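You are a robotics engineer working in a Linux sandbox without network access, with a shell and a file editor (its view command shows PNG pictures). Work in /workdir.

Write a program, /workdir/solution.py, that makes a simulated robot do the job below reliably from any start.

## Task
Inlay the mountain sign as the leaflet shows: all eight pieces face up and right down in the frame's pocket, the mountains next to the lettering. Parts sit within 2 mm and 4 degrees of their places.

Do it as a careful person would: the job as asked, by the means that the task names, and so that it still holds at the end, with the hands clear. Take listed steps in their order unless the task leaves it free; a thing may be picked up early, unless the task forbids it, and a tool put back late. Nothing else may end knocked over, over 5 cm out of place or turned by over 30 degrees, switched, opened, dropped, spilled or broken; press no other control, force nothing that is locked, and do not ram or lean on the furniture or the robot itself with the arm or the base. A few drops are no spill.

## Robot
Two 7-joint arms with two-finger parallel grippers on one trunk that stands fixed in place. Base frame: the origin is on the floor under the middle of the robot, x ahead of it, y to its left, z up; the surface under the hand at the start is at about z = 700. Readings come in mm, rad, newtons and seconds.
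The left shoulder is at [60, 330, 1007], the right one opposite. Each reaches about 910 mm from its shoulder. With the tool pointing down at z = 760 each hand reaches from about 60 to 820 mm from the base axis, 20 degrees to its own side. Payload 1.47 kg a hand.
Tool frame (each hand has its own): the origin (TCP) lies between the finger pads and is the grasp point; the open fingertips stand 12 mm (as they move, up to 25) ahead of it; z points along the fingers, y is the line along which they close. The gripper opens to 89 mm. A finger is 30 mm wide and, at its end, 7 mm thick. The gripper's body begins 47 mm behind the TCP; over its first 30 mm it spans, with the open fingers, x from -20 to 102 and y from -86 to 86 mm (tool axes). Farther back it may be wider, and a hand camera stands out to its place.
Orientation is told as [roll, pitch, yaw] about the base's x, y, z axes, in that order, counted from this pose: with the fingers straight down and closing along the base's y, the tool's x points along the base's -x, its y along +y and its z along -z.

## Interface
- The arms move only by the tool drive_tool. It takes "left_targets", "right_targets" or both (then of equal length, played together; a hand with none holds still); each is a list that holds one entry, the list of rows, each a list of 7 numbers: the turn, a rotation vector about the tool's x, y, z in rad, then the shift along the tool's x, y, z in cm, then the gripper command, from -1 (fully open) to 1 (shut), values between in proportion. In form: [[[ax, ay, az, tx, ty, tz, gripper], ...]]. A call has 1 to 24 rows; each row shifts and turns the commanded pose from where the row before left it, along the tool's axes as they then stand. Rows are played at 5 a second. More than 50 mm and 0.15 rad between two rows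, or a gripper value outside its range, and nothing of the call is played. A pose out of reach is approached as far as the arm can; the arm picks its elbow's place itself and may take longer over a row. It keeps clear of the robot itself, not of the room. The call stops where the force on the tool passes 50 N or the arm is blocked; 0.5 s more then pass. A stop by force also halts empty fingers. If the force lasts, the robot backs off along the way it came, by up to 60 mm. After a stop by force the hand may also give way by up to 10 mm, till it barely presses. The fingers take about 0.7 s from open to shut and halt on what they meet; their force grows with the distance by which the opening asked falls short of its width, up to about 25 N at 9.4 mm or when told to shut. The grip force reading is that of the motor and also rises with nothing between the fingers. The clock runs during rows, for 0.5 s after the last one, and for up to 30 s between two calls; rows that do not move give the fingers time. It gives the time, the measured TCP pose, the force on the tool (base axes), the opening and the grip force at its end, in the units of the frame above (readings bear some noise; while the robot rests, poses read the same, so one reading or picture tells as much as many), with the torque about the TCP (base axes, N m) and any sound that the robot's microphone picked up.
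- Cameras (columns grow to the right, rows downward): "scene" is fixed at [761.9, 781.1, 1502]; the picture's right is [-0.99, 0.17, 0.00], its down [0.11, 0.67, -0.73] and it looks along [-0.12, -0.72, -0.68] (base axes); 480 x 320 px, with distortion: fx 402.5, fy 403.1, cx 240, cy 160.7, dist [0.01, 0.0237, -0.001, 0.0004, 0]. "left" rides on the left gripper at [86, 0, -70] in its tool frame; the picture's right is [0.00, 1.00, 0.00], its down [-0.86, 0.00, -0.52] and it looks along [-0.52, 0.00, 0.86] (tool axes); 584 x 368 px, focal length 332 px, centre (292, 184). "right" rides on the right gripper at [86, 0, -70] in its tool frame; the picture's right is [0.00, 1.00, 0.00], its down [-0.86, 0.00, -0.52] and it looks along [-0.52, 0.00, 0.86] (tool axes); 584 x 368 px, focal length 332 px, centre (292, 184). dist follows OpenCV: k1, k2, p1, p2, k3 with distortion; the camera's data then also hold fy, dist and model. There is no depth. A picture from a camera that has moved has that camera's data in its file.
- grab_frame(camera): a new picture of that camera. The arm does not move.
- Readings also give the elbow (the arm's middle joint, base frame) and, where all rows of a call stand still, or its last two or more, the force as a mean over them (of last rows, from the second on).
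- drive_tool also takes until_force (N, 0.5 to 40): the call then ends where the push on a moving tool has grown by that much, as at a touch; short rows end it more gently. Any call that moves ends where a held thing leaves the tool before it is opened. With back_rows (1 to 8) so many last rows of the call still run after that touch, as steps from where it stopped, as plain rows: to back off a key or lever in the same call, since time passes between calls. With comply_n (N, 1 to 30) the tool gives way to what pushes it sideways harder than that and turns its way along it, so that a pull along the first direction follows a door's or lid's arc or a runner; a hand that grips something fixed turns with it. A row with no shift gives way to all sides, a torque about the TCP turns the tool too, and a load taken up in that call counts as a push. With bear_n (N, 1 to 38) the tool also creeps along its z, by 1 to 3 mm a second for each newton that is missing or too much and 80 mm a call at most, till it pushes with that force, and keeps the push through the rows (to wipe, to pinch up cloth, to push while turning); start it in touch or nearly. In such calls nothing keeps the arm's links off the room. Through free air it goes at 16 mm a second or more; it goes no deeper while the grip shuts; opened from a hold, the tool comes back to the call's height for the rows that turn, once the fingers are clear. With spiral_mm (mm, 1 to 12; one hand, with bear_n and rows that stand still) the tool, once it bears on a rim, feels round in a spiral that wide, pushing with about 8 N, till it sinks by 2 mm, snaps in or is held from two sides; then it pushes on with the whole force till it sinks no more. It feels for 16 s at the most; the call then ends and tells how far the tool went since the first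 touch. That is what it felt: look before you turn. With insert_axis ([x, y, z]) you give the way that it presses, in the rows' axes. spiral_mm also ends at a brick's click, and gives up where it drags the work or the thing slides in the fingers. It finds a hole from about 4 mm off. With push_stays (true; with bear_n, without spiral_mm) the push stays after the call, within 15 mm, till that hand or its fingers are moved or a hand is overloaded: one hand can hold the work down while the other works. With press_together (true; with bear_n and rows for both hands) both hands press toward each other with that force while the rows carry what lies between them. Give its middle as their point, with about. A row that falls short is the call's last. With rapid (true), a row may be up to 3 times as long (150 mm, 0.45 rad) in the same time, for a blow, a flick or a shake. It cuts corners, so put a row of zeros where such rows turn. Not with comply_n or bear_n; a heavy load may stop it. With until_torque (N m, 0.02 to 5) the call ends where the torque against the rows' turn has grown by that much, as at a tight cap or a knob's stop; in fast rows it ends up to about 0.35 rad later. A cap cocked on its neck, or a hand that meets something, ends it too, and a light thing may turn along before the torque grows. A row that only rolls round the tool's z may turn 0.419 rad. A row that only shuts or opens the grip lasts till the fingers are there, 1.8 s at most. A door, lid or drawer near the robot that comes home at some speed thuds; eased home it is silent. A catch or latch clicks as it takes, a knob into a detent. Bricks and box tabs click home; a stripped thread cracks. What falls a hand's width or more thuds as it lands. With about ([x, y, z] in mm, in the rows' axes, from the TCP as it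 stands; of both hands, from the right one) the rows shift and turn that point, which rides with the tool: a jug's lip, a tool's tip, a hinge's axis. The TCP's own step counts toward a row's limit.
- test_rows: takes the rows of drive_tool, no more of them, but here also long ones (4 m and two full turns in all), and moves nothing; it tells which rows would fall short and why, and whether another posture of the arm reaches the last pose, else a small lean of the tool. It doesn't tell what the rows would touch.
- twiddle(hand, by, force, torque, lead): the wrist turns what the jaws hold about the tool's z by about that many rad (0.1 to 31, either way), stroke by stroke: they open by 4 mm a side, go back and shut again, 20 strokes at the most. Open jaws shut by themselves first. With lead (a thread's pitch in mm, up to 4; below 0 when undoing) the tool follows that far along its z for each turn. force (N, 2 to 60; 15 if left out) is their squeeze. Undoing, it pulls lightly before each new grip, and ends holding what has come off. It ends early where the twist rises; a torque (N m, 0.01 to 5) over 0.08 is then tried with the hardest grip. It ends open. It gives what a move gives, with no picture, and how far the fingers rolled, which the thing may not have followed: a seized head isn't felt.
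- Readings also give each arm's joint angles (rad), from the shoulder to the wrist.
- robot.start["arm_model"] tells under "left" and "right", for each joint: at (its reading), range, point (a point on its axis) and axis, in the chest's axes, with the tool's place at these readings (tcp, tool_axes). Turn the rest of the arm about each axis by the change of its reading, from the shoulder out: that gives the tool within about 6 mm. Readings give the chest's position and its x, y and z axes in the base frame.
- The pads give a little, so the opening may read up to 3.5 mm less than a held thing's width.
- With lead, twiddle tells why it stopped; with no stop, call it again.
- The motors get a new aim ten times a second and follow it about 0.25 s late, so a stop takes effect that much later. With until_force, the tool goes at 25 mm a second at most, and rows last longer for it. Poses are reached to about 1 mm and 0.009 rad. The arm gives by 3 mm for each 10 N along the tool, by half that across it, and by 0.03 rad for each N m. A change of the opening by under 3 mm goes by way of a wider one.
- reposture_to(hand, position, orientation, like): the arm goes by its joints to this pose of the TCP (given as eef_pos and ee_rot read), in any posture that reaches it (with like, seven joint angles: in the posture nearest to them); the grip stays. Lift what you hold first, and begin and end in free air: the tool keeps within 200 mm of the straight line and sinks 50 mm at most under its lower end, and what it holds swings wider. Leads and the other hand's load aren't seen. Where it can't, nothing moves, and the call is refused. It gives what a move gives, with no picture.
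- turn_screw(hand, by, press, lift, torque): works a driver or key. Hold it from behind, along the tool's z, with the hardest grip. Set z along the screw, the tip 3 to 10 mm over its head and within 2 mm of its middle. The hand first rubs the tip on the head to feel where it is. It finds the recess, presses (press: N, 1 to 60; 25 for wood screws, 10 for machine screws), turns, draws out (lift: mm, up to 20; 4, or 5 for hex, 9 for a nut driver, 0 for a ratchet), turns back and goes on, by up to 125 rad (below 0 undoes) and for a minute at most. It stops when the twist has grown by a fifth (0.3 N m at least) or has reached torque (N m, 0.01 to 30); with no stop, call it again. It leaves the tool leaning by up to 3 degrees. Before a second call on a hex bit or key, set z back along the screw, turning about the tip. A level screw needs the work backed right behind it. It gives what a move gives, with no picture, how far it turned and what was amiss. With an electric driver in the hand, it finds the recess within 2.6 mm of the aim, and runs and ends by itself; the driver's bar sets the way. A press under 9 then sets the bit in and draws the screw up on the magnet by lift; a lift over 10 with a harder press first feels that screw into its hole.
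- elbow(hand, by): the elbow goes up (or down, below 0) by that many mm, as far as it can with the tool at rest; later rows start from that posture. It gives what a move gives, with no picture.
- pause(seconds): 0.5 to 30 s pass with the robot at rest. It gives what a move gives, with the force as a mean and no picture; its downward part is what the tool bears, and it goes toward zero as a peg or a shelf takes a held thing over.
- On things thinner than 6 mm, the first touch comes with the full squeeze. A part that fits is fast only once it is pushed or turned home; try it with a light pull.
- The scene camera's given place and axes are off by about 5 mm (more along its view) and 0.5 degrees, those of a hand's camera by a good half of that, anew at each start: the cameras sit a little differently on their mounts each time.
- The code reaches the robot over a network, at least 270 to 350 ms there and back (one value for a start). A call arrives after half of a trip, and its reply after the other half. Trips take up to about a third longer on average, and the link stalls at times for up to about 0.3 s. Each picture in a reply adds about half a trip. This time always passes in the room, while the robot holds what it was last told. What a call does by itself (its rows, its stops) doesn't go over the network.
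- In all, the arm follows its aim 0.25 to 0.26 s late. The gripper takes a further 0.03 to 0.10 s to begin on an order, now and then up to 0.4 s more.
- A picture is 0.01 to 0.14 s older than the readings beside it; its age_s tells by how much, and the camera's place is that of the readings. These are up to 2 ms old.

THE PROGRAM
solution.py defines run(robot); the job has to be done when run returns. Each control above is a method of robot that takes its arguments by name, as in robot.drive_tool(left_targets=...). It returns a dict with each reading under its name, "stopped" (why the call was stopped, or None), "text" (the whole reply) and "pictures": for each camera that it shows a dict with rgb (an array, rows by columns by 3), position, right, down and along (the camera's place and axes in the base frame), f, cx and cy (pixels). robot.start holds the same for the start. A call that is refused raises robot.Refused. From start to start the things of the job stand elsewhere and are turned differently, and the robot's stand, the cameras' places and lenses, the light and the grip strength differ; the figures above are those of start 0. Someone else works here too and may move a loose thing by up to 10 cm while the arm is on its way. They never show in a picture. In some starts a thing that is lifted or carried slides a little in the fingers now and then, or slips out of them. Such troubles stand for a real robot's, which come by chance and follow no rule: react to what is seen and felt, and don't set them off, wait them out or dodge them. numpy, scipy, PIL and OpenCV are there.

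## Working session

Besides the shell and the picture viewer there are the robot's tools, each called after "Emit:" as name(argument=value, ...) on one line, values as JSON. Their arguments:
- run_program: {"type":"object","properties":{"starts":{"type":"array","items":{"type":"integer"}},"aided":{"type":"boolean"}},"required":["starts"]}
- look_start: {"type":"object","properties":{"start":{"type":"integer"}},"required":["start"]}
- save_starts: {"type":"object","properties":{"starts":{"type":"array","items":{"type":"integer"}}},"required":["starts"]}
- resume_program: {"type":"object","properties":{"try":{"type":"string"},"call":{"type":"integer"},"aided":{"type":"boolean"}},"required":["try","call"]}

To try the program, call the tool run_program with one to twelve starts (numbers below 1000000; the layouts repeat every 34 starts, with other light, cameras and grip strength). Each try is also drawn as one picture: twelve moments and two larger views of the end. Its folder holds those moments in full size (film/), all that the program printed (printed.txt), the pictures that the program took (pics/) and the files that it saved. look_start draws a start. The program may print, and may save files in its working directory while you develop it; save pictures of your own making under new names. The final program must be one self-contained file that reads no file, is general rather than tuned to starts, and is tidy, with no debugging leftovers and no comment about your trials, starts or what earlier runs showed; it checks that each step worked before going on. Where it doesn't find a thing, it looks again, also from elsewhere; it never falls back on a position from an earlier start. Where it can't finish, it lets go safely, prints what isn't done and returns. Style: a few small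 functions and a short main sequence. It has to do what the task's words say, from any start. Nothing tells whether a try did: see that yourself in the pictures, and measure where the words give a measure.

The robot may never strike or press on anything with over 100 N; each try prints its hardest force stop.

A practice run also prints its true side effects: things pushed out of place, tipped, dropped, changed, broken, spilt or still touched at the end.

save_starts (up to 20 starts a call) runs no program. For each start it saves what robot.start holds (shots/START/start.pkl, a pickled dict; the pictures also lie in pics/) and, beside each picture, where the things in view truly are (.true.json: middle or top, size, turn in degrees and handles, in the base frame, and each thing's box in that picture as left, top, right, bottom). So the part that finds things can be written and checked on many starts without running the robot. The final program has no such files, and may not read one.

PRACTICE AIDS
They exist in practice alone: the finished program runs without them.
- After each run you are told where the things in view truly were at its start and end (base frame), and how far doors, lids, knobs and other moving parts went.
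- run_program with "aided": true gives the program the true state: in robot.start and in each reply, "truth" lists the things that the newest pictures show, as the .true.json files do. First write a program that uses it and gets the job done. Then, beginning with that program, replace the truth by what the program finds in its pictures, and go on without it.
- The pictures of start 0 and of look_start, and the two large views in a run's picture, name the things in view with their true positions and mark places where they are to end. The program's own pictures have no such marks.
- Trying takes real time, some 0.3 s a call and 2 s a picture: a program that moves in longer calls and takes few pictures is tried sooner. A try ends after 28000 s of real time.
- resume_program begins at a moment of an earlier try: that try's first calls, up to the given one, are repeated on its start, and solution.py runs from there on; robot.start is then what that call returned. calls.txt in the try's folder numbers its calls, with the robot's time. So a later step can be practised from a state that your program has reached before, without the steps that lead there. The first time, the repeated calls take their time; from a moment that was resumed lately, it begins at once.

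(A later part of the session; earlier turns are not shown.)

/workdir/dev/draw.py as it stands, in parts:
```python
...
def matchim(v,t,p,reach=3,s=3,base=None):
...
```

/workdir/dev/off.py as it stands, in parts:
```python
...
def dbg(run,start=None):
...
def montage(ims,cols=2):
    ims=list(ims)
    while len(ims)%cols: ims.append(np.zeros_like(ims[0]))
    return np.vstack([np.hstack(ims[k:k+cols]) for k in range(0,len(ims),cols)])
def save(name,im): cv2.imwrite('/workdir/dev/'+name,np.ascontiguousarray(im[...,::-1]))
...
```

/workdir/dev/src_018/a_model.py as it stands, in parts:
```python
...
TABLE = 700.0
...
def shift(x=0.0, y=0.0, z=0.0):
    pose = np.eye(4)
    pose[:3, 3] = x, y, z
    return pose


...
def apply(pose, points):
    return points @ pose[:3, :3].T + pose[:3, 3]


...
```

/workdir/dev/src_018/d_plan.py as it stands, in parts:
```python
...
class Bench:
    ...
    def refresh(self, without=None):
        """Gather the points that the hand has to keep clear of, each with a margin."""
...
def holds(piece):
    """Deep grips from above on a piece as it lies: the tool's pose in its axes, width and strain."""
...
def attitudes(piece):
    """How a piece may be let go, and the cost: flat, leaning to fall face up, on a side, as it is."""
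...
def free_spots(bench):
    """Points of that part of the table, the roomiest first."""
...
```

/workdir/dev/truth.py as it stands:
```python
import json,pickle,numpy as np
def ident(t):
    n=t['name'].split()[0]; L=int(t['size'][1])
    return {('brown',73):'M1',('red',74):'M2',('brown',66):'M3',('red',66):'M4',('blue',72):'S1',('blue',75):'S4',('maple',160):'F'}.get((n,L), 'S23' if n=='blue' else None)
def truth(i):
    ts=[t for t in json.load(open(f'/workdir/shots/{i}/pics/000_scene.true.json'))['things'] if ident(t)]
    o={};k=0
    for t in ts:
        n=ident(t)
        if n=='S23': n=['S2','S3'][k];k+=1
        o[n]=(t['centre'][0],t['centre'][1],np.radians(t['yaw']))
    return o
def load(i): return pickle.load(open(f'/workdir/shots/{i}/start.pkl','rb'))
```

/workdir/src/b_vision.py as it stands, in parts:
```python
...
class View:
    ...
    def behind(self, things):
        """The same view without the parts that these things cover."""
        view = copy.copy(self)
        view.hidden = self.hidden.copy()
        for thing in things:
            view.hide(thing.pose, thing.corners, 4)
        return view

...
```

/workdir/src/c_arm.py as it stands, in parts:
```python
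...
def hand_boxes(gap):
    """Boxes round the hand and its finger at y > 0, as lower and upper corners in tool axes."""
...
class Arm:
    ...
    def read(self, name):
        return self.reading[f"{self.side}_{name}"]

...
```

View /workdir/dev/m.png

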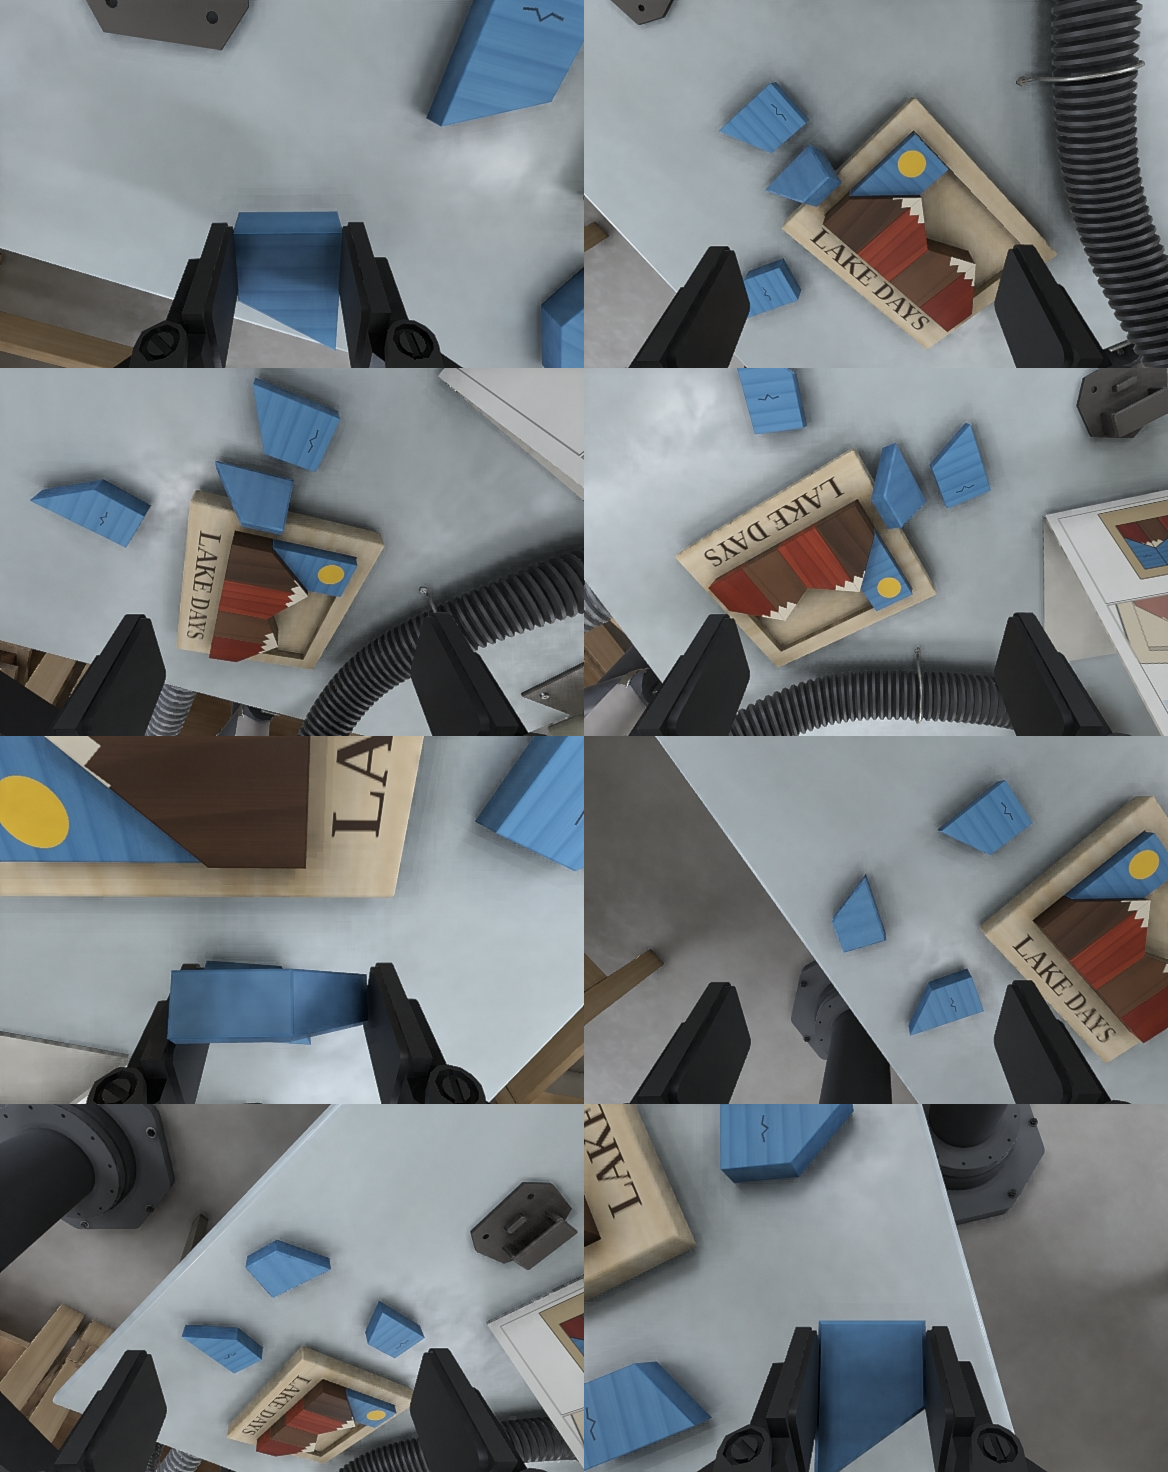

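```bash
cd /workdir && cat dev/world.py; grep -B12 -A6 -E "Looking again" runs/025_start1/printed.txt | cut -c1-180; grep -B12 -A16 -E "Looking again" runs/025_start4/printed.txt | cut -c1-180
```

```text
# synthetic benches for the known layouts, using the real stereo cloud of start 17
exec(open('/workdir/dev/off.py').read())
NAMES=['M1','M2','M3','M4','S1','S2','S3','S4']
_b17,_V17,_=dbg('009_start17')
_cloud=np.concatenate([apply(_V17[3*k].camera,stereo(_V17[3*k],_V17[3*k+1:3*k+3])) for k in range(4)]) if not glob.glob('/workdir/dev/cloud17.npy') else np.load('/workdir/dev/cloud17.npy')
np.save('/workdir/dev/cloud17.npy',_cloud)
def true_pose(t,x,y,yaw):
    c=(t.outline.min(0)+t.outline.max(0))/2
    return shift(x,y,700)@turn(z=yaw)@shift(*-c)
def stand(i):
    T,T0=truth(i),truth(17)
    if i in (8,10,21):
        l={8:(573,581),10:(573,631),21:(373,581)}[i]
        return shift(*l)@turn(z=np.pi/4)@shift(-816,-147)
    d=np.mean([np.subtract(T[n][:2],T0[n][:2]) for n in T],axis=0)
    known={0:(745,147),2:(780,112),3:(780,182),6:(780,112),12:(780,112),13:(816,147),14:(745,147),15:(745,147),17:(816,147),18:(816,218),19:(745,147),23:(710,182)}
    if i in known: return shift(known[i][0]-816,known[i][1]-147)
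    d=d+[8,-4]
    a,b=np.round((d[0]+d[1])/70.7),np.round((d[0]-d[1])/70.7)
    return shift(35.36*(a+b),35.36*(a-b))
def world(i,gap=20):
    b=Bench(R(i)); T=truth(i)
    b.frame.pose=true_pose(b.frame,*T['F'])
    for n,p in zip(NAMES,b.pieces): p.pose=true_pose(p,*T[n])
    P=_cloud[_cloud[:,2]>710]
    T17=truth(17)
    own=np.concatenate([apply(true_pose(t,*T17[n]),t.skin) for n,t in zip(['F']+NAMES,[b.frame]+b.pieces)])
    P=P[cKDTree(own).query(P)[0]>15]
    P=P[np.unique(np.round(P/5),axis=0,return_index=True)[1]]
    L=shift(849.3,-42.8,700)@turn(z=np.radians(-45))      # leaflet axes: side edge at y=42
    loc=apply(inverse(L),P); board=(loc[:,1]>10)&(loc[:,0]>-75)&(loc[:,0]<115)&((loc[:,2]>60)|(loc[:,1]>30))
    S=stand(i); m=apply(inverse(S@L)@b.pieces[3].pose,b.pieces[3].corners)
    natural=42-m[:,1].max()
    loc[board,1]+=gap-natural if gap is not None and (natural<gap or gap<0) else 0
    b.natural=natural; b.m4=m.mean(0); b.L=S@L
    b.others=apply(S@L,loc)
    b.ground=[t.pose[:2,3] for t in [b.frame,*b.pieces]]
    for a in b.arms: a.calibrated=True
    b.active=nearest_arm(b,b.frame.pose[:3,3])
    b.refresh()
    return b
[195 370s]   watch red mountain piece 4 0.94 <0.0 -0.1 -0.0 yaw 0.0 tilt -0.1,-0.4>
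[195 370s]   track frame [0.98] <0.0 -0.9 0.0 yaw 0.0 tilt 0.0,0.0>
[199 376s]   watch red mountain piece 4 0.88 <-0.1 -0.0 -0.0 yaw 0.0 tilt -0.0,-0.2>
[199 376s]   track frame [0.93] <-0.0 0.4 0.0 yaw 0.0 tilt 0.0,0.0>
[200 379s] aimed <-1.4 1.8 2.0 yaw 0.2 tilt -0.1,0.2> 3.72 [-0.90 0.10 0.20] False
[201 382s] entered <-1.4 2.0 -2.0 yaw 0.2 tilt -0.2,0.1> -0.26 [-1.00 -0.90 1.60] False
[202 383s] rested <-1.0 -0.0 -2.0 yaw 0.0 tilt -0.2,0.2> -0.28 [0.70 -2.30 2.80] False
[206 391s] touched -0.22 [0.50 0.60 -0.40] stopped in row 12 (right hand): the force on the tool changed by as mu
[207 394s] PLAN blue sky piece 1 right 0.20 39.70 57.70 <2.7 17.1 37.6 az -90.0 z 0.00,-0.07> None
[209 399s]   at right <387.7 -181.8 798.2 az -100.6 z -0.02,-0.07> stretch 297 roll -0.86/-0.86
[210 399s]   track blue sky piece 1 [0.81] <-0.2 -1.5 0.0 yaw 0.2 tilt 0.0,-0.0>
[212 404s]   track blue sky piece 1 [0.06 0.06] <-0.2 -0.0 0.0 yaw 2.7 tilt -0.0,0.0>
Looking again: the blue sky piece 1 is not where it was.
[215 412s]   at right <684.8 -151.4 957.6 az -120.0 z 0.01,-0.00> stretch 605 roll -0.77/-0.74
[216 412s] frame [0.91 0.47 0.00] <629.1 -245.7 699.7 yaw -141.1 tilt -0.0,-0.0>
[218 417s]   at right <392.3 -184.7 899.7 az -120.0 z 0.10,0.17> stretch 280 roll -0.81/-0.88
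[221 422s]   at right <321.2 -144.7 881.7 az -44.8 z 0.11,-0.10> stretch 267 roll -1.54/-1.62
[225 425s]     rank 2.99 0.93 <437.1 -245.0 699.7 yaw 4.4 tilt 0.0,-0.0>
[225 425s]     rank 2.99 0.93 <437.1 -245.0 699.7 yaw 4.4 tilt 0.0,-0.0>
--
[225 425s] PLAN blue sky piece 1 right 0.20 39.70 57.70 <2.7 17.1 37.6 az -90.0 z 0.00,-0.07> None
[227 441s]   at right <438.5 -222.4 796.4 az -85.5 z 0.01,-0.07> stretch 323 roll -1.25/-1.26
[228 441s]   track blue sky piece 1 [0.79 0.79] <0.1 -0.8 0.0 yaw 0.1 tilt 0.0,-0.0>
[230 446s]   track blue sky piece 1 [0.59 0.61] <-0.2 -0.6 0.0 yaw -0.3 tilt 0.0,0.0>
[231 448s]   gentle 1.80 4.30
[232 450s] gripped 39.50 39.70 <-0.3 0.5 -0.3 yaw -0.3 tilt 0.3,-0.0> [-0.20 -0.40 0.10]
[234 452s]   watch blue sky piece 1 0.90 <0.5 0.0 0.0 yaw -0.0 tilt 0.0,-0.7>
[236 460s]   at right <713.0 -247.8 783.6 az 129.5 z -0.04,0.05> stretch 590 roll 0.96/0.79
[237 460s]   watch blue sky piece 1 0.89 <0.0 -0.2 0.0 yaw 0.0 tilt 0.0,-0.1>
[237 460s]   track frame [0.75 0.31] <-0.3 -0.2 -0.0 yaw -0.0 tilt -0.0,-0.0>
[241 466s]   watch blue sky piece 1 0.87 <0.1 -0.0 -0.0 yaw -0.0 tilt 0.0,-0.0>
[241 466s]   track frame [0.59 0.22] <0.2 -0.3 -0.0 yaw 0.3 tilt -0.0,-0.0>
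Looking again: the frame is not where it was.
[243 475s]   at right <462.8 -152.3 771.2 az 129.2 z -0.04,0.04> stretch 370 roll 1.20/1.03
[245 481s] laid <-1.6 -0.6 0.1 yaw -0.1 tilt -0.3,-0.4>
[247 485s]   at right <463.6 -154.0 797.2 az 129.0 z -0.04,0.06> stretch 370 roll 1.19/1.07
[249 489s]   at right <683.0 -340.5 957.1 az 120.2 z 0.00,-0.00> stretch 581 roll 1.03/0.86
[250 489s] frame [0.79 0.00 0.00] <629.8 -246.5 699.7 yaw -141.1 tilt 0.0,0.0>
[252 494s]   at right <474.7 -141.8 899.2 az 164.8 z 0.19,-0.05> stretch 366 roll 0.88/0.91
[287 544s]   track frame [1.00] <-0.1 -0.0 0.1 yaw -0.0 tilt 0.0,0.0>
[293 552s]   watch blue sky piece 2 0.93 <0.1 0.1 -0.0 yaw -0.0 tilt 0.0,0.2>
[293 552s]   track frame [1.00] <0.1 -0.3 0.0 yaw 0.1 tilt 0.0,0.0>
[294 554s] aimed <0.3 -0.5 2.4 yaw -0.2 tilt 0.1,0.1> 4.27 [0.40 -0.70 -0.50] False
[295 557s] entered <-0.0 -0.2 -1.8 yaw -0.2 tilt 0.1,0.2> 0.09 [-1.20 0.00 2.50] False
[296 558s] rested <-0.1 -0.2 -1.8 yaw -0.2 tilt -0.0,0.2> 0.09 [-1.30 -0.90 2.80] False
[300 566s] touched -0.17 [0.30 0.30 0.00] stopped in row 12 (right hand): the force on the tool changed by as mu
[302 575s]   at right <311.4 -346.7 1039.3 az -90.0 z -0.00,-0.00> stretch 330 roll -1.63/-1.64
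[302 575s] PLAN blue sky piece 3 left 1.29 39.70 51.70 <1.3 -2.1 32.2 az -90.0 z -0.00,0.17> <438.6 -142.3 699.5 yaw -150.5 tilt 0.0,0.0>
[305 583s]   at left <706.8 57.9 791.1 az 139.8 z 0.14,-0.11> stretch 586 roll 0.37/0.29
[306 583s]   track blue sky piece 3 [0.90] <0.4 0.2 0.0 yaw -0.1 tilt 0.0,-0.0>
[308 589s] met <0.1 0.9 -4.6 yaw 0.2 tilt -0.0,0.1> [-0.50 -0.30 0.00]
Looking again: the fingers met something beside the blue sky piece 3.
[311 597s]   at left <537.6 -127.6 949.2 az 14.9 z 0.00,0.00> stretch 615 roll 2.12/1.94
[312 597s] frame [0.86 0.00 0.00] <643.3 -97.2 699.5 yaw -150.6 tilt 0.0,0.0>
[314 603s]   at left <712.0 60.0 896.7 az 120.3 z 0.19,-0.33> stretch 570 roll 0.92/0.77
[317 608s]   at left <659.0 -9.5 874.5 az 45.0 z 0.11,0.10> stretch 612 roll 1.74/1.62
[320 611s]   at left <625.3 48.2 901.2 az -0.2 z 0.10,0.00> stretch 550 roll 2.64/2.42
[322 612s]     rank 3.04 0.97 <716.8 49.8 699.5 yaw -130.6 tilt -0.0,0.0>
[322 612s]     rank 3.04 0.97 <716.8 49.8 699.5 yaw -130.6 tilt -0.0,0.0>
[322 612s]     rank 3.04 0.97 <716.8 49.8 699.5 yaw -130.6 tilt -0.0,0.0>
[322 612s]     rank 3.04 0.97 <716.8 49.8 699.5 yaw -130.6 tilt -0.0,0.0>
[322 612s] located blue sky piece 3 3.04 0.97 <716.8 49.8 699.5 yaw -130.6 tilt -0.0,0.0> <-154.9 -129.1 -13.0 yaw 20.0 tilt -0.0,0.0>
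[322 612s] found blue sky piece 4 0.84 <545.2 30.8 699.5 yaw -132.4 tilt -0.0,-0.0>
[322 612s] PLAN blue sky piece 3 left 1.55 39.70 51.70 <1.3 2.0 39.2 az -90.0 z -0.00,0.21> None
[324 630s]   at left <706.7 55.9 797.5 az 139.3 z 0.16,-0.14> stretch 580 roll 0.39/0.40
[325 630s]   track blue sky piece 3 [0.90] <-0.1 -0.3 0.0 yaw 0.1 tilt 0.0,-0.0>
[327 634s]   track blue sky piece 3 [0.73 0.73] <0.4 -0.1 -0.0 yaw -0.0 tilt -0.0,-0.0>
[330 638s]   gentle 1.60 4.70
[331 640s] gripped 39.30 39.70 <0.5 -0.3 0.2 yaw -0.3 tilt 0.2,-0.1> [0.90 0.30 0.90]
[333 642s]   watch blue sky piece 3 0.94 <-0.3 -0.1 0.0 yaw -0.0 tilt 0.0,-0.4>
[334 646s]   at left <645.3 -148.9 784.0 az 119.7 z 0.10,-0.18> stretch 634 roll 0.43/0.40
[335 646s]   watch blue sky piece 3 0.47 <-0.0 1.0 -0.0 yaw 0.0 tilt -0.0,-0.1>
[335 646s]   slid? 0.78 10.68 <0.2 3.7 2.0 yaw 0.0 tilt -0.0,9.8>
[335 646s]   track frame [0.82] <0.2 -1.4 -0.0 yaw 0.5 tilt -0.0,-0.0>
Looking again: the left arm fell short.
[338 654s]   at left <438.2 -147.7 770.9 az 120.3 z 0.01,-0.04> stretch 524 roll 0.16/0.13
[340 660s] laid <-3.5 0.7 3.6 yaw 0.2 tilt -0.4,-0.1>
[344 669s]   at left <536.6 -125.8 950.0 az 14.8 z -0.00,0.00> stretch 615 roll 2.12/2.00
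[345 669s] frame [0.86 0.00 0.00] <643.4 -97.3 699.5 yaw -150.7 tilt 0.0,-0.0>
[347 674s]   at left <440.7 -167.9 893.6 az 89.8 z -0.00,-0.20> stretch 527 roll 0.79/0.69
[350 679s]   at left <359.6 -165.1 875.8 az 15.2 z 0.15,0.04> stretch 506 roll 1.70/1.57
[353 682s]   at left <424.5 -140.9 923.7 az -14.7 z -0.29,0.08> stretch 607 roll 2.58/2.40
[354 682s]     rank 2.97 0.89 <441.4 -140.7 699.5 yaw -149.3 tilt -0.0,-0.0>
[354 682s]     rank 2.97 0.89 <441.4 -140.7 699.5 yaw -149.3 tilt -0.0,-0.0>
[354 682s]     rank 2.97 0.89 <441.4 -140.7 699.5 yaw -149.3 tilt -0.0,-0.0>
[354 682s]     rank 2.97 0.89 <441.4 -140.7 699.5 yaw -149.3 tilt -0.0,-0.0>
[354 682s] located blue sky piece 3 2.97 0.89 <441.4 -140.7 699.5 yaw -149.3 tilt -0.0,-0.0> <178.7 -98.3 -13.0 yaw 1.3 tilt -0.0,0.0>
[354 682s] found blue sky piece 4 0.88 <545.3 30.0 699.5 yaw -131.6 tilt -0.0,-0.0>
[355 697s]   at left <311.7 346.4 1038.0 az 49.6 z 0.00,-0.00> stretch 328 roll 2.34/2.36
[355 697s] PLAN blue sky piece 3 right 0.40 39.70 57.70 <1.3 4.9 36.6 az 90.0 z 0.00,0.00> None
[357 701s]   at right <441.9 -144.3 797.5 az -59.5 z -0.00,0.00> stretch 351 roll -1.66/-1.59
```

```bash
cd /workdir && cat dev/draw.py; cat > dev/t20.py <<'EOF'
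exec(open('/workdir/dev/off.py').read())
b,V,d=dbg('025_start1')
ims=[]
for k,name,p0,p1 in d['tracks']:
    if V[k].n in (237,241,230) and name!='x':
        t=[t for t in [b.frame,*b.pieces] if t.name==name][0]
        print(V[k].n,name)
        if name=='frame' or V[k].n==230: ims.append(matchim(t,p0 if p1 is None else p1,V[k]) if 0 else V[k].rgb.astype(np.uint8))
b,V,d=dbg('025_start4')
ims+=[v.rgb.astype(np.uint8) for v in V if v.n in (306,327,335)]
save('m.png',montage(ims,2))
EOF
python3 dev/t20.py; sed -n 305,338p runs/025_start4/calls.txt | cut -c1-330
```

```text
def maskim(v):
    m=v.masks;o=v.rgb*0.25
    for k,c in (('maple',(200,200,100)),('blue',(0,100,255)),('red',(255,0,0)),('brown',(0,200,0))): o[m[k]>0]=c
    return o.astype(np.uint8)
def overlay(v,items,s=2,base=None):
    im=cv2.resize((v.rgb if base is None else base).astype(np.uint8),None,fx=s,fy=s,interpolation=cv2.INTER_CUBIC)
    for t,p,c in items:
        pts,_,_=edge_points(t,p,v,True)
        for u in v.project(p,pts):
            if v.shows(u[None])[0]: cv2.circle(im,tuple(np.round((u+.5)*s-.5).astype(int)),1,c,-1)
    return im
def matchim(v,t,p,reach=3,s=3,base=None):
    im=cv2.resize(((v.rgb/255)**.7*255 if base is None else base).astype(np.uint8),None,fx=s,fy=s,interpolation=cv2.INTER_CUBIC)
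    P,_,_=edge_points(t,p,v,reach<4)
    for u in v.project(p,P): cv2.circle(im,tuple(np.round((u+.5)*s-.5).astype(int)),2,(0,120,255) if v.shows(u[None],5)[0] else (90,90,90),-1)
    pts,pix,n,N=match_edges(t,p,v,reach)
    r=((pix-v.project(p,pts))*n).sum(1)
    for u,e in zip(pix,r): cv2.circle(im,tuple(np.round((u+.5)*s-.5).astype(int)),2,(0,255,0) if abs(e)<.8 else (255,0,255),-1)
    return im
230 blue sky piece 1
237 blue sky piece 1
237 frame
241 blue sky piece 1
241 frame
305 582.7 s drive_tool
306 583.1 s grab_frame
307 587.7 s drive_tool
308 589.1 s drive_tool
309 591.5 s drive_tool
310 592.0 s test_rows
311 596.8 s drive_tool
312 597.1 s grab_frame
313 598.4 s test_rows
314 602.8 s drive_tool
315 603.1 s grab_frame
316 603.7 s test_rows
317 607.5 s drive_tool
318 607.9 s grab_frame
319 608.5 s test_rows
320 611.3 s drive_tool
321 612.5 s elbow
322 612.8 s grab_frame
323 624.2 s test_rows
324 629.5 s drive_tool
325 629.8 s grab_frame
326 634.4 s drive_tool
327 634.7 s grab_frame
328 636.0 s drive_tool
329 637.0 s drive_tool
330 638.5 s drive_tool
331 639.9 s drive_tool
332 642.4 s drive_tool
333 642.7 s grab_frame
334 646.4 s drive_tool
335 646.7 s grab_frame
336 648.4 s drive_tool
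337 651.2 s drive_tool
338 654.5 s drive_tool
```

```bash
cd /workdir && cat > dev/t20.py <<'EOF'
exec(open('/workdir/dev/off.py').read())
b,V,d=dbg('025_start1')
ims=[]
S1=b.pieces[4]
for k,name,p0,p1 in d['tracks']:
    if V[k].n in (237,241,230):
        t=[t for t in [b.frame,*b.pieces] if t.name==name][0]
        if name==S1.name: S1.pose=p1
        v=V[k]
        if name=='frame':
            b.frame.pose=p0
            for p in b.pieces[:4]: p.pose=p0@p.slot
            v=v.behind([S1,*b.pieces[:4]])
        if name=='frame' or V[k].n==230: ims.append(matchim(v,t,p0 if p1 is None else p1,s=1.5))
b,V,d=dbg('025_start4')
ims+=[cv2.resize(v.rgb.astype(np.uint8),None,fx=1.5,fy=1.5) for v in V if v.n in (306,327,335)]
save('m.png',montage(ims,2))
EOF
python3 dev/t20.py
```

```text
(no output)
```

View /workdir/dev/m.png

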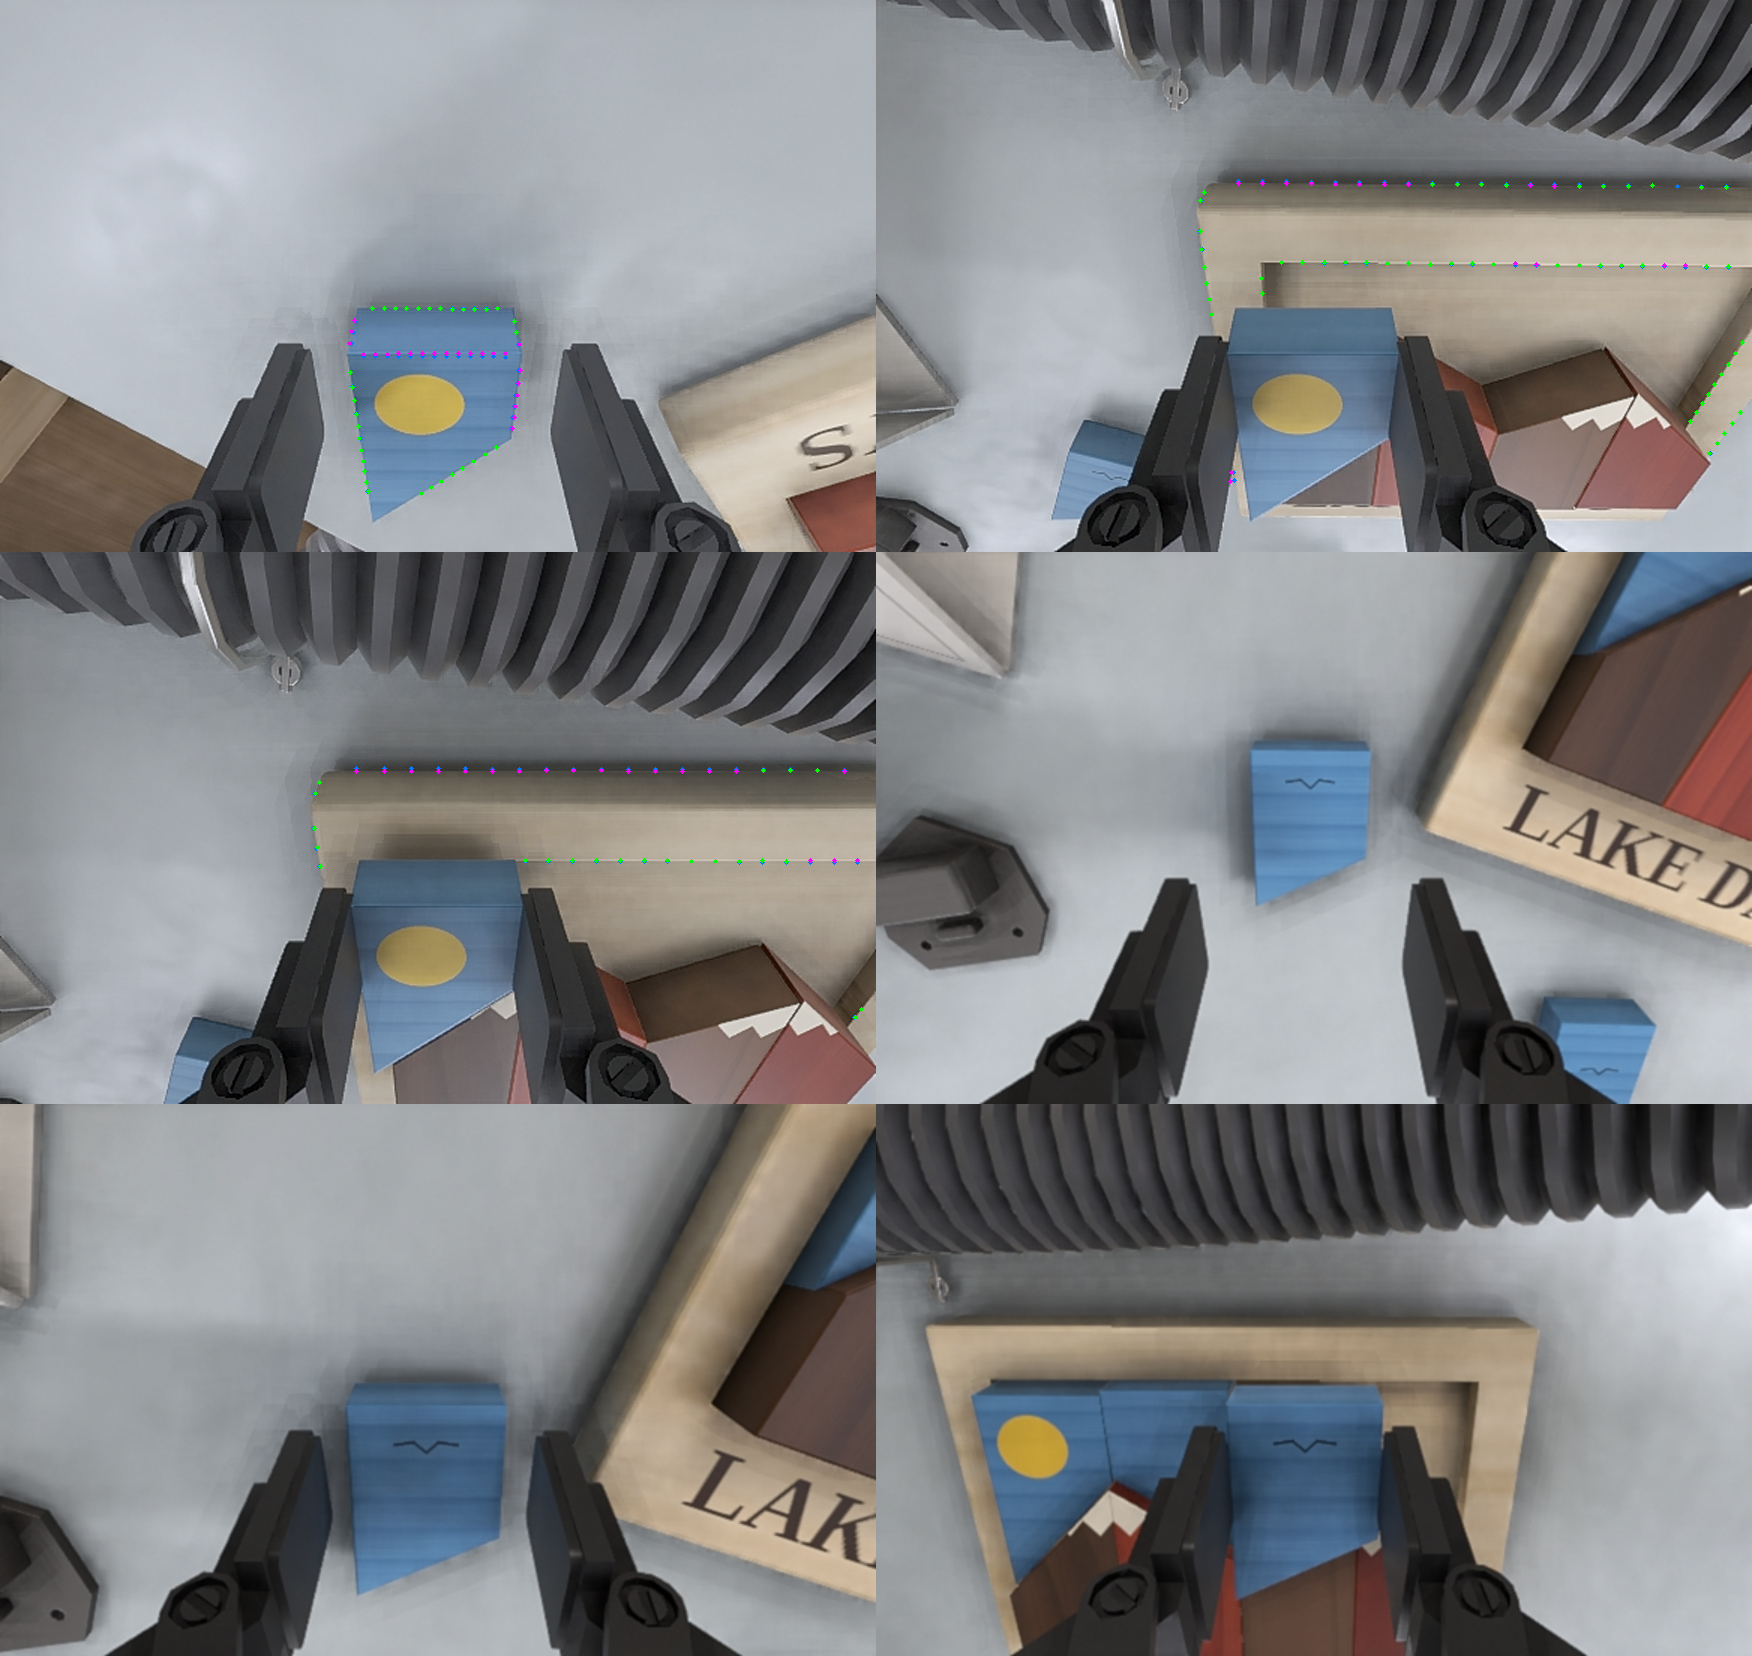

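```bash
cd /workdir && cat > dev/t21.py <<'EOF'
exec(open('/workdir/dev/off.py').read())
b,V,d=dbg('025_start0')
for p in b.pieces[:5]: p.inlaid=True
piece=b.pieces[5]; b.active=b.arms[0]
for a in b.arms: a.calibrated=True
b.refresh(without=piece)
print(len(list(holds(piece))), free_spots(b))
import collections
res=collections.Counter()
for grasp,width,strain in holds(piece):
    for k,(att,cost) in enumerate(attitudes(piece)):
        g=att@grasp
        if g[2,2]<-0.55 and cost<12:
            place=shift(500,0,700)@shift(z=-apply(att,piece.corners)[:,2].min())@att
            pose=place@grasp
            boxes=hand_boxes(width+10)
            up = pose[2, :3] * [1, 0, 1] - [0, abs(pose[2, 1]), 0]
            heights = np.minimum(boxes[:, 0] * up, boxes[:, 1] * up).sum(1) + pose[2, 3] - TABLE
            pose0=piece.pose@grasp
            up = pose0[2, :3] * [1, 0, 1] - [0, abs(pose0[2, 1]), 0]
            h0 = np.minimum(boxes[:, 0] * up, boxes[:, 1] * up).sum(1) + pose0[2, 3] - TABLE
            if abs(width-39.7)<.1 or width>58: print(k,f'w{width:.0f} strain {strain:.2f} lean0 {np.degrees(np.arctan2(pose0[2,0],-pose0[2,2])):.0f} lean {np.degrees(np.arctan2(pose[2,0],-pose[2,2])):.0f}',h0.round(),heights.round())
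EOF
python3 dev/t21.py | head -120
```

```text
608 [array([378.94, -90.62]), array([402.94, -66.62]), array([630.94, 161.38]), array([558.94, 101.38]), array([ 402.94, -114.62]), array([582.94, 125.38]), array([426.94, -90.62]), array([ 486.94, -258.62]), array([414.94, -30.62]), array([654.94, 137.38]), array([438.94, -54.62]), array([582.94,  77.38])]
6 w59 strain 2.71 lean0 45 lean -44 [ 2. 14. 30. 75. 51. 99.] [-19.  -8.   9. -33.  31.  80.]
6 w59 strain 2.54 lean0 40 lean -49 [  3.  15.  34.  77.  59. 111.] [-20.  -9.   6. -42.  23.  67.]
6 w59 strain 2.37 lean0 35 lean -54 [  3.  17.  37.  78.  67. 123.] [-20. -10.   3. -52.  15.  53.]
8 w59 strain 2.37 lean0 -35 lean 56 [  3.  17.  37.   8.  67. 123.] [20. 28. 41. 86. 51. 87.]
8 w59 strain 2.54 lean0 -40 lean 51 [  3.  15.  34.  -2.  59. 111.] [ 20.  29.  44.  89.  59. 100.]
8 w59 strain 2.71 lean0 -45 lean 46 [  2.  14.  30. -12.  51.  99.] [ 20.  31.  47.  91.  67. 114.]
8 w59 strain 2.71 lean0 45 lean -46 [ 2. 14. 30. 75. 51. 99.] [ 20.  31.  47.   2.  67. 114.]
8 w59 strain 2.54 lean0 40 lean -51 [  3.  15.  34.  77.  59. 111.] [ 20.  29.  44.  -7.  59. 100.]
8 w59 strain 2.37 lean0 35 lean -56 [  3.  17.  37.  78.  67. 123.] [ 20.  28.  41. -16.  51.  87.]
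6 w59 strain 2.37 lean0 -35 lean 54 [  3.  17.  37.   8.  67. 123.] [-20. -10.   3.  48.  15.  53.]
6 w59 strain 2.54 lean0 -40 lean 49 [  3.  15.  34.  -2.  59. 111.] [-20.  -9.   6.  50.  23.  67.]
6 w59 strain 2.71 lean0 -45 lean 44 [  2.  14.  30. -12.  51.  99.] [-19.  -8.   9.  53.  31.  80.]
6 w69 strain 3.38 lean0 45 lean -44 [ 4. 15. 32. 73. 50. 98.] [-16.  -7.  -0. -19.  27.  74.]
6 w69 strain 3.21 lean0 40 lean -49 [  4.  16.  35.  75.  58. 110.] [-16.  -9.  -4. -28.  19.  62.]
8 w69 strain 3.21 lean0 -40 lean 51 [  4.  16.  35.  -4.  58. 110.] [-16. -10.  -6.  56.  15.  55.]
5 w69 strain 3.38 lean0 -45 lean 46 [  4.  15.  32. -14.  50.  98.] [-29. -24. -23.  44.   4.  47.]
8 w69 strain 3.38 lean0 -45 lean 46 [  4.  15.  32. -14.  50.  98.] [-16.  -9.  -3.  58.  22.  67.]
5 w69 strain 3.38 lean0 45 lean -46 [ 4. 15. 32. 73. 50. 98.] [-29. -24. -23. -31.   4.  47.]
8 w69 strain 3.38 lean0 45 lean -46 [ 4. 15. 32. 73. 50. 98.] [-16.  -9.  -3. -24.  22.  67.]
8 w69 strain 3.21 lean0 40 lean -51 [  4.  16.  35.  75.  58. 110.] [-16. -10.  -6. -33.  15.  55.]
6 w69 strain 3.21 lean0 -40 lean 49 [  4.  16.  35.  -4.  58. 110.] [-16.  -9.  -4.  58.  19.  62.]
6 w69 strain 3.38 lean0 -45 lean 44 [  4.  15.  32. -14.  50.  98.] [-16.  -7.  -0.  59.  27.  74.]
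6 w71 strain 2.87 lean0 45 lean -44 [ 4. 15. 32. 73. 50. 98.] [-20. -14. -10. -20.  18.  64.]
6 w71 strain 2.69 lean0 40 lean -49 [  4.  17.  35.  75.  58. 110.] [-20. -15. -13. -28.  12.  53.]
5 w71 strain 2.69 lean0 -40 lean 51 [  4.  17.  35.  -4.  58. 110.] [-25. -19. -16.  47.   5.  45.]
5 w71 strain 2.87 lean0 -45 lean 46 [  4.  15.  32. -14.  50.  98.] [-25. -18. -13.  49.  12.  57.]
8 w71 strain 2.87 lean0 -45 lean 46 [  4.  15.  32. -14.  50.  98.] [-21. -15. -13.  52.  14.  57.]
5 w71 strain 2.87 lean0 45 lean -46 [ 4. 15. 32. 73. 50. 98.] [-25. -18. -13. -32.  12.  57.]
8 w71 strain 2.87 lean0 45 lean -46 [ 4. 15. 32. 73. 50. 98.] [-21. -15. -13. -25.  14.  57.]
5 w71 strain 2.69 lean0 40 lean -51 [  4.  17.  35.  75.  58. 110.] [-25. -19. -16. -40.   5.  45.]
6 w71 strain 2.69 lean0 -40 lean 49 [  4.  17.  35.  -4.  58. 110.] [-20. -15. -13.  52.  12.  53.]
6 w71 strain 2.87 lean0 -45 lean 44 [  4.  15.  32. -14.  50.  98.] [-20. -14. -10.  54.  18.  64.]
6 w71 strain 2.83 lean0 45 lean -44 [ 4. 15. 32. 73. 51. 98.] [-24. -19. -20. -19.  10.  53.]
5 w71 strain 2.65 lean0 -40 lean 51 [  4.  17.  36.  -4.  58. 110.] [-21. -13.  -7.  51.  12.  53.]
5 w71 strain 2.83 lean0 -45 lean 46 [  4.  15.  32. -14.  51.  98.] [-20. -12.  -4.  53.  20.  66.]
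5 w71 strain 2.83 lean0 45 lean -46 [ 4. 15. 32. 73. 51. 98.] [-20. -12.  -4. -31.  20.  66.]
5 w71 strain 2.65 lean0 40 lean -51 [  4.  17.  36.  75.  58. 110.] [-21. -13.  -7. -40.  12.  53.]
6 w71 strain 2.83 lean0 -45 lean 44 [  4.  15.  32. -14.  51.  98.] [-24. -19. -20.  48.  10.  53.]
5 w69 strain 3.20 lean0 -40 lean 51 [  4.  17.  36.  -4.  59. 111.] [-15.  -7.   3.  55.  20.  62.]
5 w69 strain 3.38 lean0 -45 lean 46 [  4.  15.  32. -14.  51.  98.] [-15.  -5.   7.  58.  28.  74.]
5 w69 strain 3.38 lean0 45 lean -46 [ 4. 15. 32. 73. 51. 98.] [-15.  -5.   7. -30.  28.  74.]
5 w69 strain 3.20 lean0 40 lean -51 [  4.  17.  36.  75.  59. 111.] [-15.  -7.   3. -39.  20.  62.]
7 w40 strain 1.62 lean0 45 lean -44 [  2.  13.  30.  77.  54. 101.] [  3.  14.  31.  -8.  56. 104.]
7 w40 strain 1.44 lean0 40 lean -49 [  2.  15.  33.  79.  62. 114.] [  2.  13.  28. -18.  48.  91.]
7 w40 strain 1.27 lean0 35 lean -54 [  3.  16.  36.  81.  69. 126.] [  2.  12.  25. -27.  40.  77.]
5 w40 strain 1.62 lean0 -45 lean 46 [  2.  13.  30. -10.  54. 101.] [-18. -12. -12.  50.  11.  53.]
5 w40 strain 1.62 lean0 45 lean -46 [  2.  13.  30.  77.  54. 101.] [-18. -12. -12. -22.  11.  53.]
7 w40 strain 1.27 lean0 -35 lean 54 [  3.  16.  36.  10.  69. 126.] [ 2. 12. 25. 72. 40. 77.]
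7 w40 strain 1.44 lean0 -40 lean 49 [  2.  15.  33.   0.  62. 114.] [ 2. 13. 28. 75. 48. 91.]
7 w40 strain 1.62 lean0 -45 lean 44 [  2.  13.  30. -10.  54. 101.] [  3.  14.  31.  77.  56. 104.]
7 w40 strain 3.12 lean0 45 lean -44 [  8.  19.  36.  83.  60. 107.] [  3.  14.  31.  -8.  56. 104.]
7 w40 strain 2.94 lean0 40 lean -49 [  8.  21.  39.  85.  68. 120.] [  3.  13.  28. -18.  48.  91.]
7 w40 strain 2.77 lean0 35 lean -54 [  9.  22.  42.  87.  75. 132.] [  3.  12.  25. -27.  40.  78.]
5 w40 strain 3.12 lean0 -45 lean 46 [  8.  19.  36.  -4.  60. 107.] [-18. -12. -12.  50.  11.  53.]
5 w40 strain 3.12 lean0 45 lean -46 [  8.  19.  36.  83.  60. 107.] [-18. -12. -12. -22.  11.  53.]
7 w40 strain 2.77 lean0 -35 lean 54 [  9.  22.  42.  16.  75. 132.] [ 3. 12. 25. 72. 40. 78.]
7 w40 strain 2.94 lean0 -40 lean 49 [  8.  21.  39.   6.  68. 120.] [ 3. 13. 28. 75. 48. 91.]
7 w40 strain 3.12 lean0 -45 lean 44 [  8.  19.  36.  -4.  60. 107.] [  3.  14.  31.  78.  56. 104.]
7 w40 strain 1.84 lean0 45 lean -44 [  2.  13.  30.  77.  54. 101.] [  9.  20.  37.  -2.  62. 110.]
7 w40 strain 1.66 lean0 40 lean -49 [  3.  15.  33.  79.  62. 114.] [  8.  19.  34. -12.  54.  97.]
7 w40 strain 1.49 lean0 35 lean -54 [  3.  16.  36.  81.  69. 126.] [  8.  18.  31. -21.  46.  83.]
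5 w40 strain 1.84 lean0 -45 lean 46 [  2.  13.  30. -10.  54. 101.] [-23. -17. -17.  45.   6.  48.]
5 w40 strain 1.84 lean0 45 lean -46 [  2.  13.  30.  77.  54. 101.] [-23. -17. -17. -27.   6.  48.]
7 w40 strain 1.49 lean0 -35 lean 54 [  3.  16.  36.  10.  69. 126.] [ 8. 18. 31. 78. 46. 83.]
7 w40 strain 1.66 lean0 -40 lean 49 [  3.  15.  33.   0.  62. 114.] [ 8. 19. 34. 81. 54. 97.]
7 w40 strain 1.84 lean0 -45 lean 44 [  2.  13.  30. -10.  54. 101.] [  9.  20.  37.  83.  62. 110.]
7 w40 strain 3.34 lean0 45 lean -44 [  8.  19.  36.  83.  60. 107.] [  9.  20.  37.  -2.  62. 110.]
7 w40 strain 3.16 lean0 40 lean -49 [  9.  21.  39.  85.  68. 120.] [  9.  19.  34. -12.  54.  97.]
7 w40 strain 2.99 lean0 35 lean -54 [  9.  22.  42.  87.  75. 132.] [  9.  18.  31. -21.  46.  84.]
5 w40 strain 3.34 lean0 -45 lean 46 [  8.  19.  36.  -4.  60. 107.] [-23. -17. -17.  45.   6.  48.]
5 w40 strain 3.34 lean0 45 lean -46 [  8.  19.  36.  83.  60. 107.] [-23. -17. -17. -27.   6.  48.]
7 w40 strain 2.99 lean0 -35 lean 54 [  9.  22.  42.  16.  75. 132.] [ 9. 18. 31. 78. 46. 84.]
7 w40 strain 3.16 lean0 -40 lean 49 [  9.  21.  39.   6.  68. 120.] [ 9. 19. 34. 81. 54. 97.]
7 w40 strain 3.34 lean0 -45 lean 44 [  8.  19.  36.  -4.  60. 107.] [  9.  20.  37.  84.  62. 110.]
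7 w40 strain 2.45 lean0 45 lean -44 [  2.  13.  29.  76.  53. 101.] [-18.  -7.  11. -29.  35.  83.]
7 w40 strain 2.27 lean0 40 lean -49 [  2.  14.  33.  79.  61. 113.] [-18.  -8.   7. -39.  27.  70.]
7 w40 strain 2.10 lean0 35 lean -54 [  3.  16.  36.  80.  69. 125.] [-18.  -9.   4. -48.  19.  57.]
5 w40 strain 2.45 lean0 -45 lean 46 [  2.  13.  29. -11.  53. 101.] [-1.  5.  5. 67. 28. 70.]
5 w40 strain 2.45 lean0 45 lean -46 [  2.  13.  29.  76.  53. 101.] [-1.  5.  5. -5. 28. 70.]
7 w40 strain 2.10 lean0 -35 lean 54 [  3.  16.  36.  10.  69. 125.] [-18.  -9.   4.  51.  19.  57.]
7 w40 strain 2.27 lean0 -40 lean 49 [  2.  14.  33.  -0.  61. 113.] [-18.  -8.   7.  54.  27.  70.]
7 w40 strain 2.45 lean0 -45 lean 44 [  2.  13.  29. -11.  53. 101.] [-18.  -7.  11.  57.  35.  83.]
7 w40 strain 3.95 lean0 45 lean -44 [  8.  19.  35.  82.  59. 107.] [-18.  -7.  11. -29.  35.  83.]
7 w40 strain 3.77 lean0 40 lean -49 [  8.  20.  39.  85.  67. 119.] [-18.  -8.   7. -39.  27.  70.]
7 w40 strain 3.60 lean0 35 lean -54 [  9.  22.  42.  86.  75. 131.] [-18.  -9.   4. -48.  19.  57.]
5 w40 strain 3.95 lean0 -45 lean 46 [  8.  19.  35.  -5.  59. 107.] [-1.  5.  5. 67. 28. 70.]
5 w40 strain 3.95 lean0 45 lean -46 [  8.  19.  35.  82.  59. 107.] [-1.  5.  5. -5. 28. 70.]
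7 w40 strain 3.60 lean0 -35 lean 54 [  9.  22.  42.  16.  75. 131.] [-18.  -9.   4.  51.  19.  57.]
7 w40 strain 3.77 lean0 -40 lean 49 [  8.  20.  39.   6.  67. 119.] [-18.  -8.   7.  54.  27.  70.]
7 w40 strain 3.95 lean0 -45 lean 44 [  8.  19.  35.  -5.  59. 107.] [-18.  -7.  11.  57.  35.  83.]
8 w58 strain 3.67 lean0 45 lean -46 [ 2. 14. 30. 75. 51. 99.] [ 14.  25.  38.   1.  60. 107.]
8 w58 strain 3.50 lean0 40 lean -51 [  3.  15.  33.  77.  59. 111.] [14. 23. 35. -9. 52. 94.]
8 w58 strain 3.32 lean0 35 lean -56 [  3.  17.  37.  78.  67. 123.] [ 14.  22.  31. -18.  44.  81.]
6 w58 strain 3.32 lean0 -35 lean 54 [  3.  17.  37.   8.  67. 123.] [-25. -17.  -7.  45.   8.  46.]
6 w58 strain 3.50 lean0 -40 lean 49 [  3.  15.  33.  -2.  59. 111.] [-25. -15.  -3.  47.  16.  60.]
6 w58 strain 3.67 lean0 -45 lean 44 [  2.  14.  30. -12.  51.  99.] [-25. -14.  -0.  50.  24.  72.]
6 w58 strain 3.67 lean0 45 lean -44 [ 2. 14. 30. 75. 51. 99.] [-25. -14.  -0. -35.  24.  72.]
6 w58 strain 3.50 lean0 40 lean -49 [  3.  15.  33.  77.  59. 111.] [-25. -15.  -3. -45.  16.  60.]
6 w58 strain 3.32 lean0 35 lean -54 [  3.  17.  37.  78.  67. 123.] [-25. -17.  -7. -54.   8.  46.]
8 w58 strain 3.32 lean0 -35 lean 56 [  3.  17.  37.   8.  67. 123.] [14. 22. 31. 83. 44. 81.]
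8 w58 strain 3.50 lean0 -40 lean 51 [  3.  15.  33.  -2.  59. 111.] [14. 23. 35. 86. 52. 94.]
8 w58 strain 3.67 lean0 -45 lean 46 [  2.  14.  30. -12.  51.  99.] [ 14.  25.  38.  88.  60. 107.]
```

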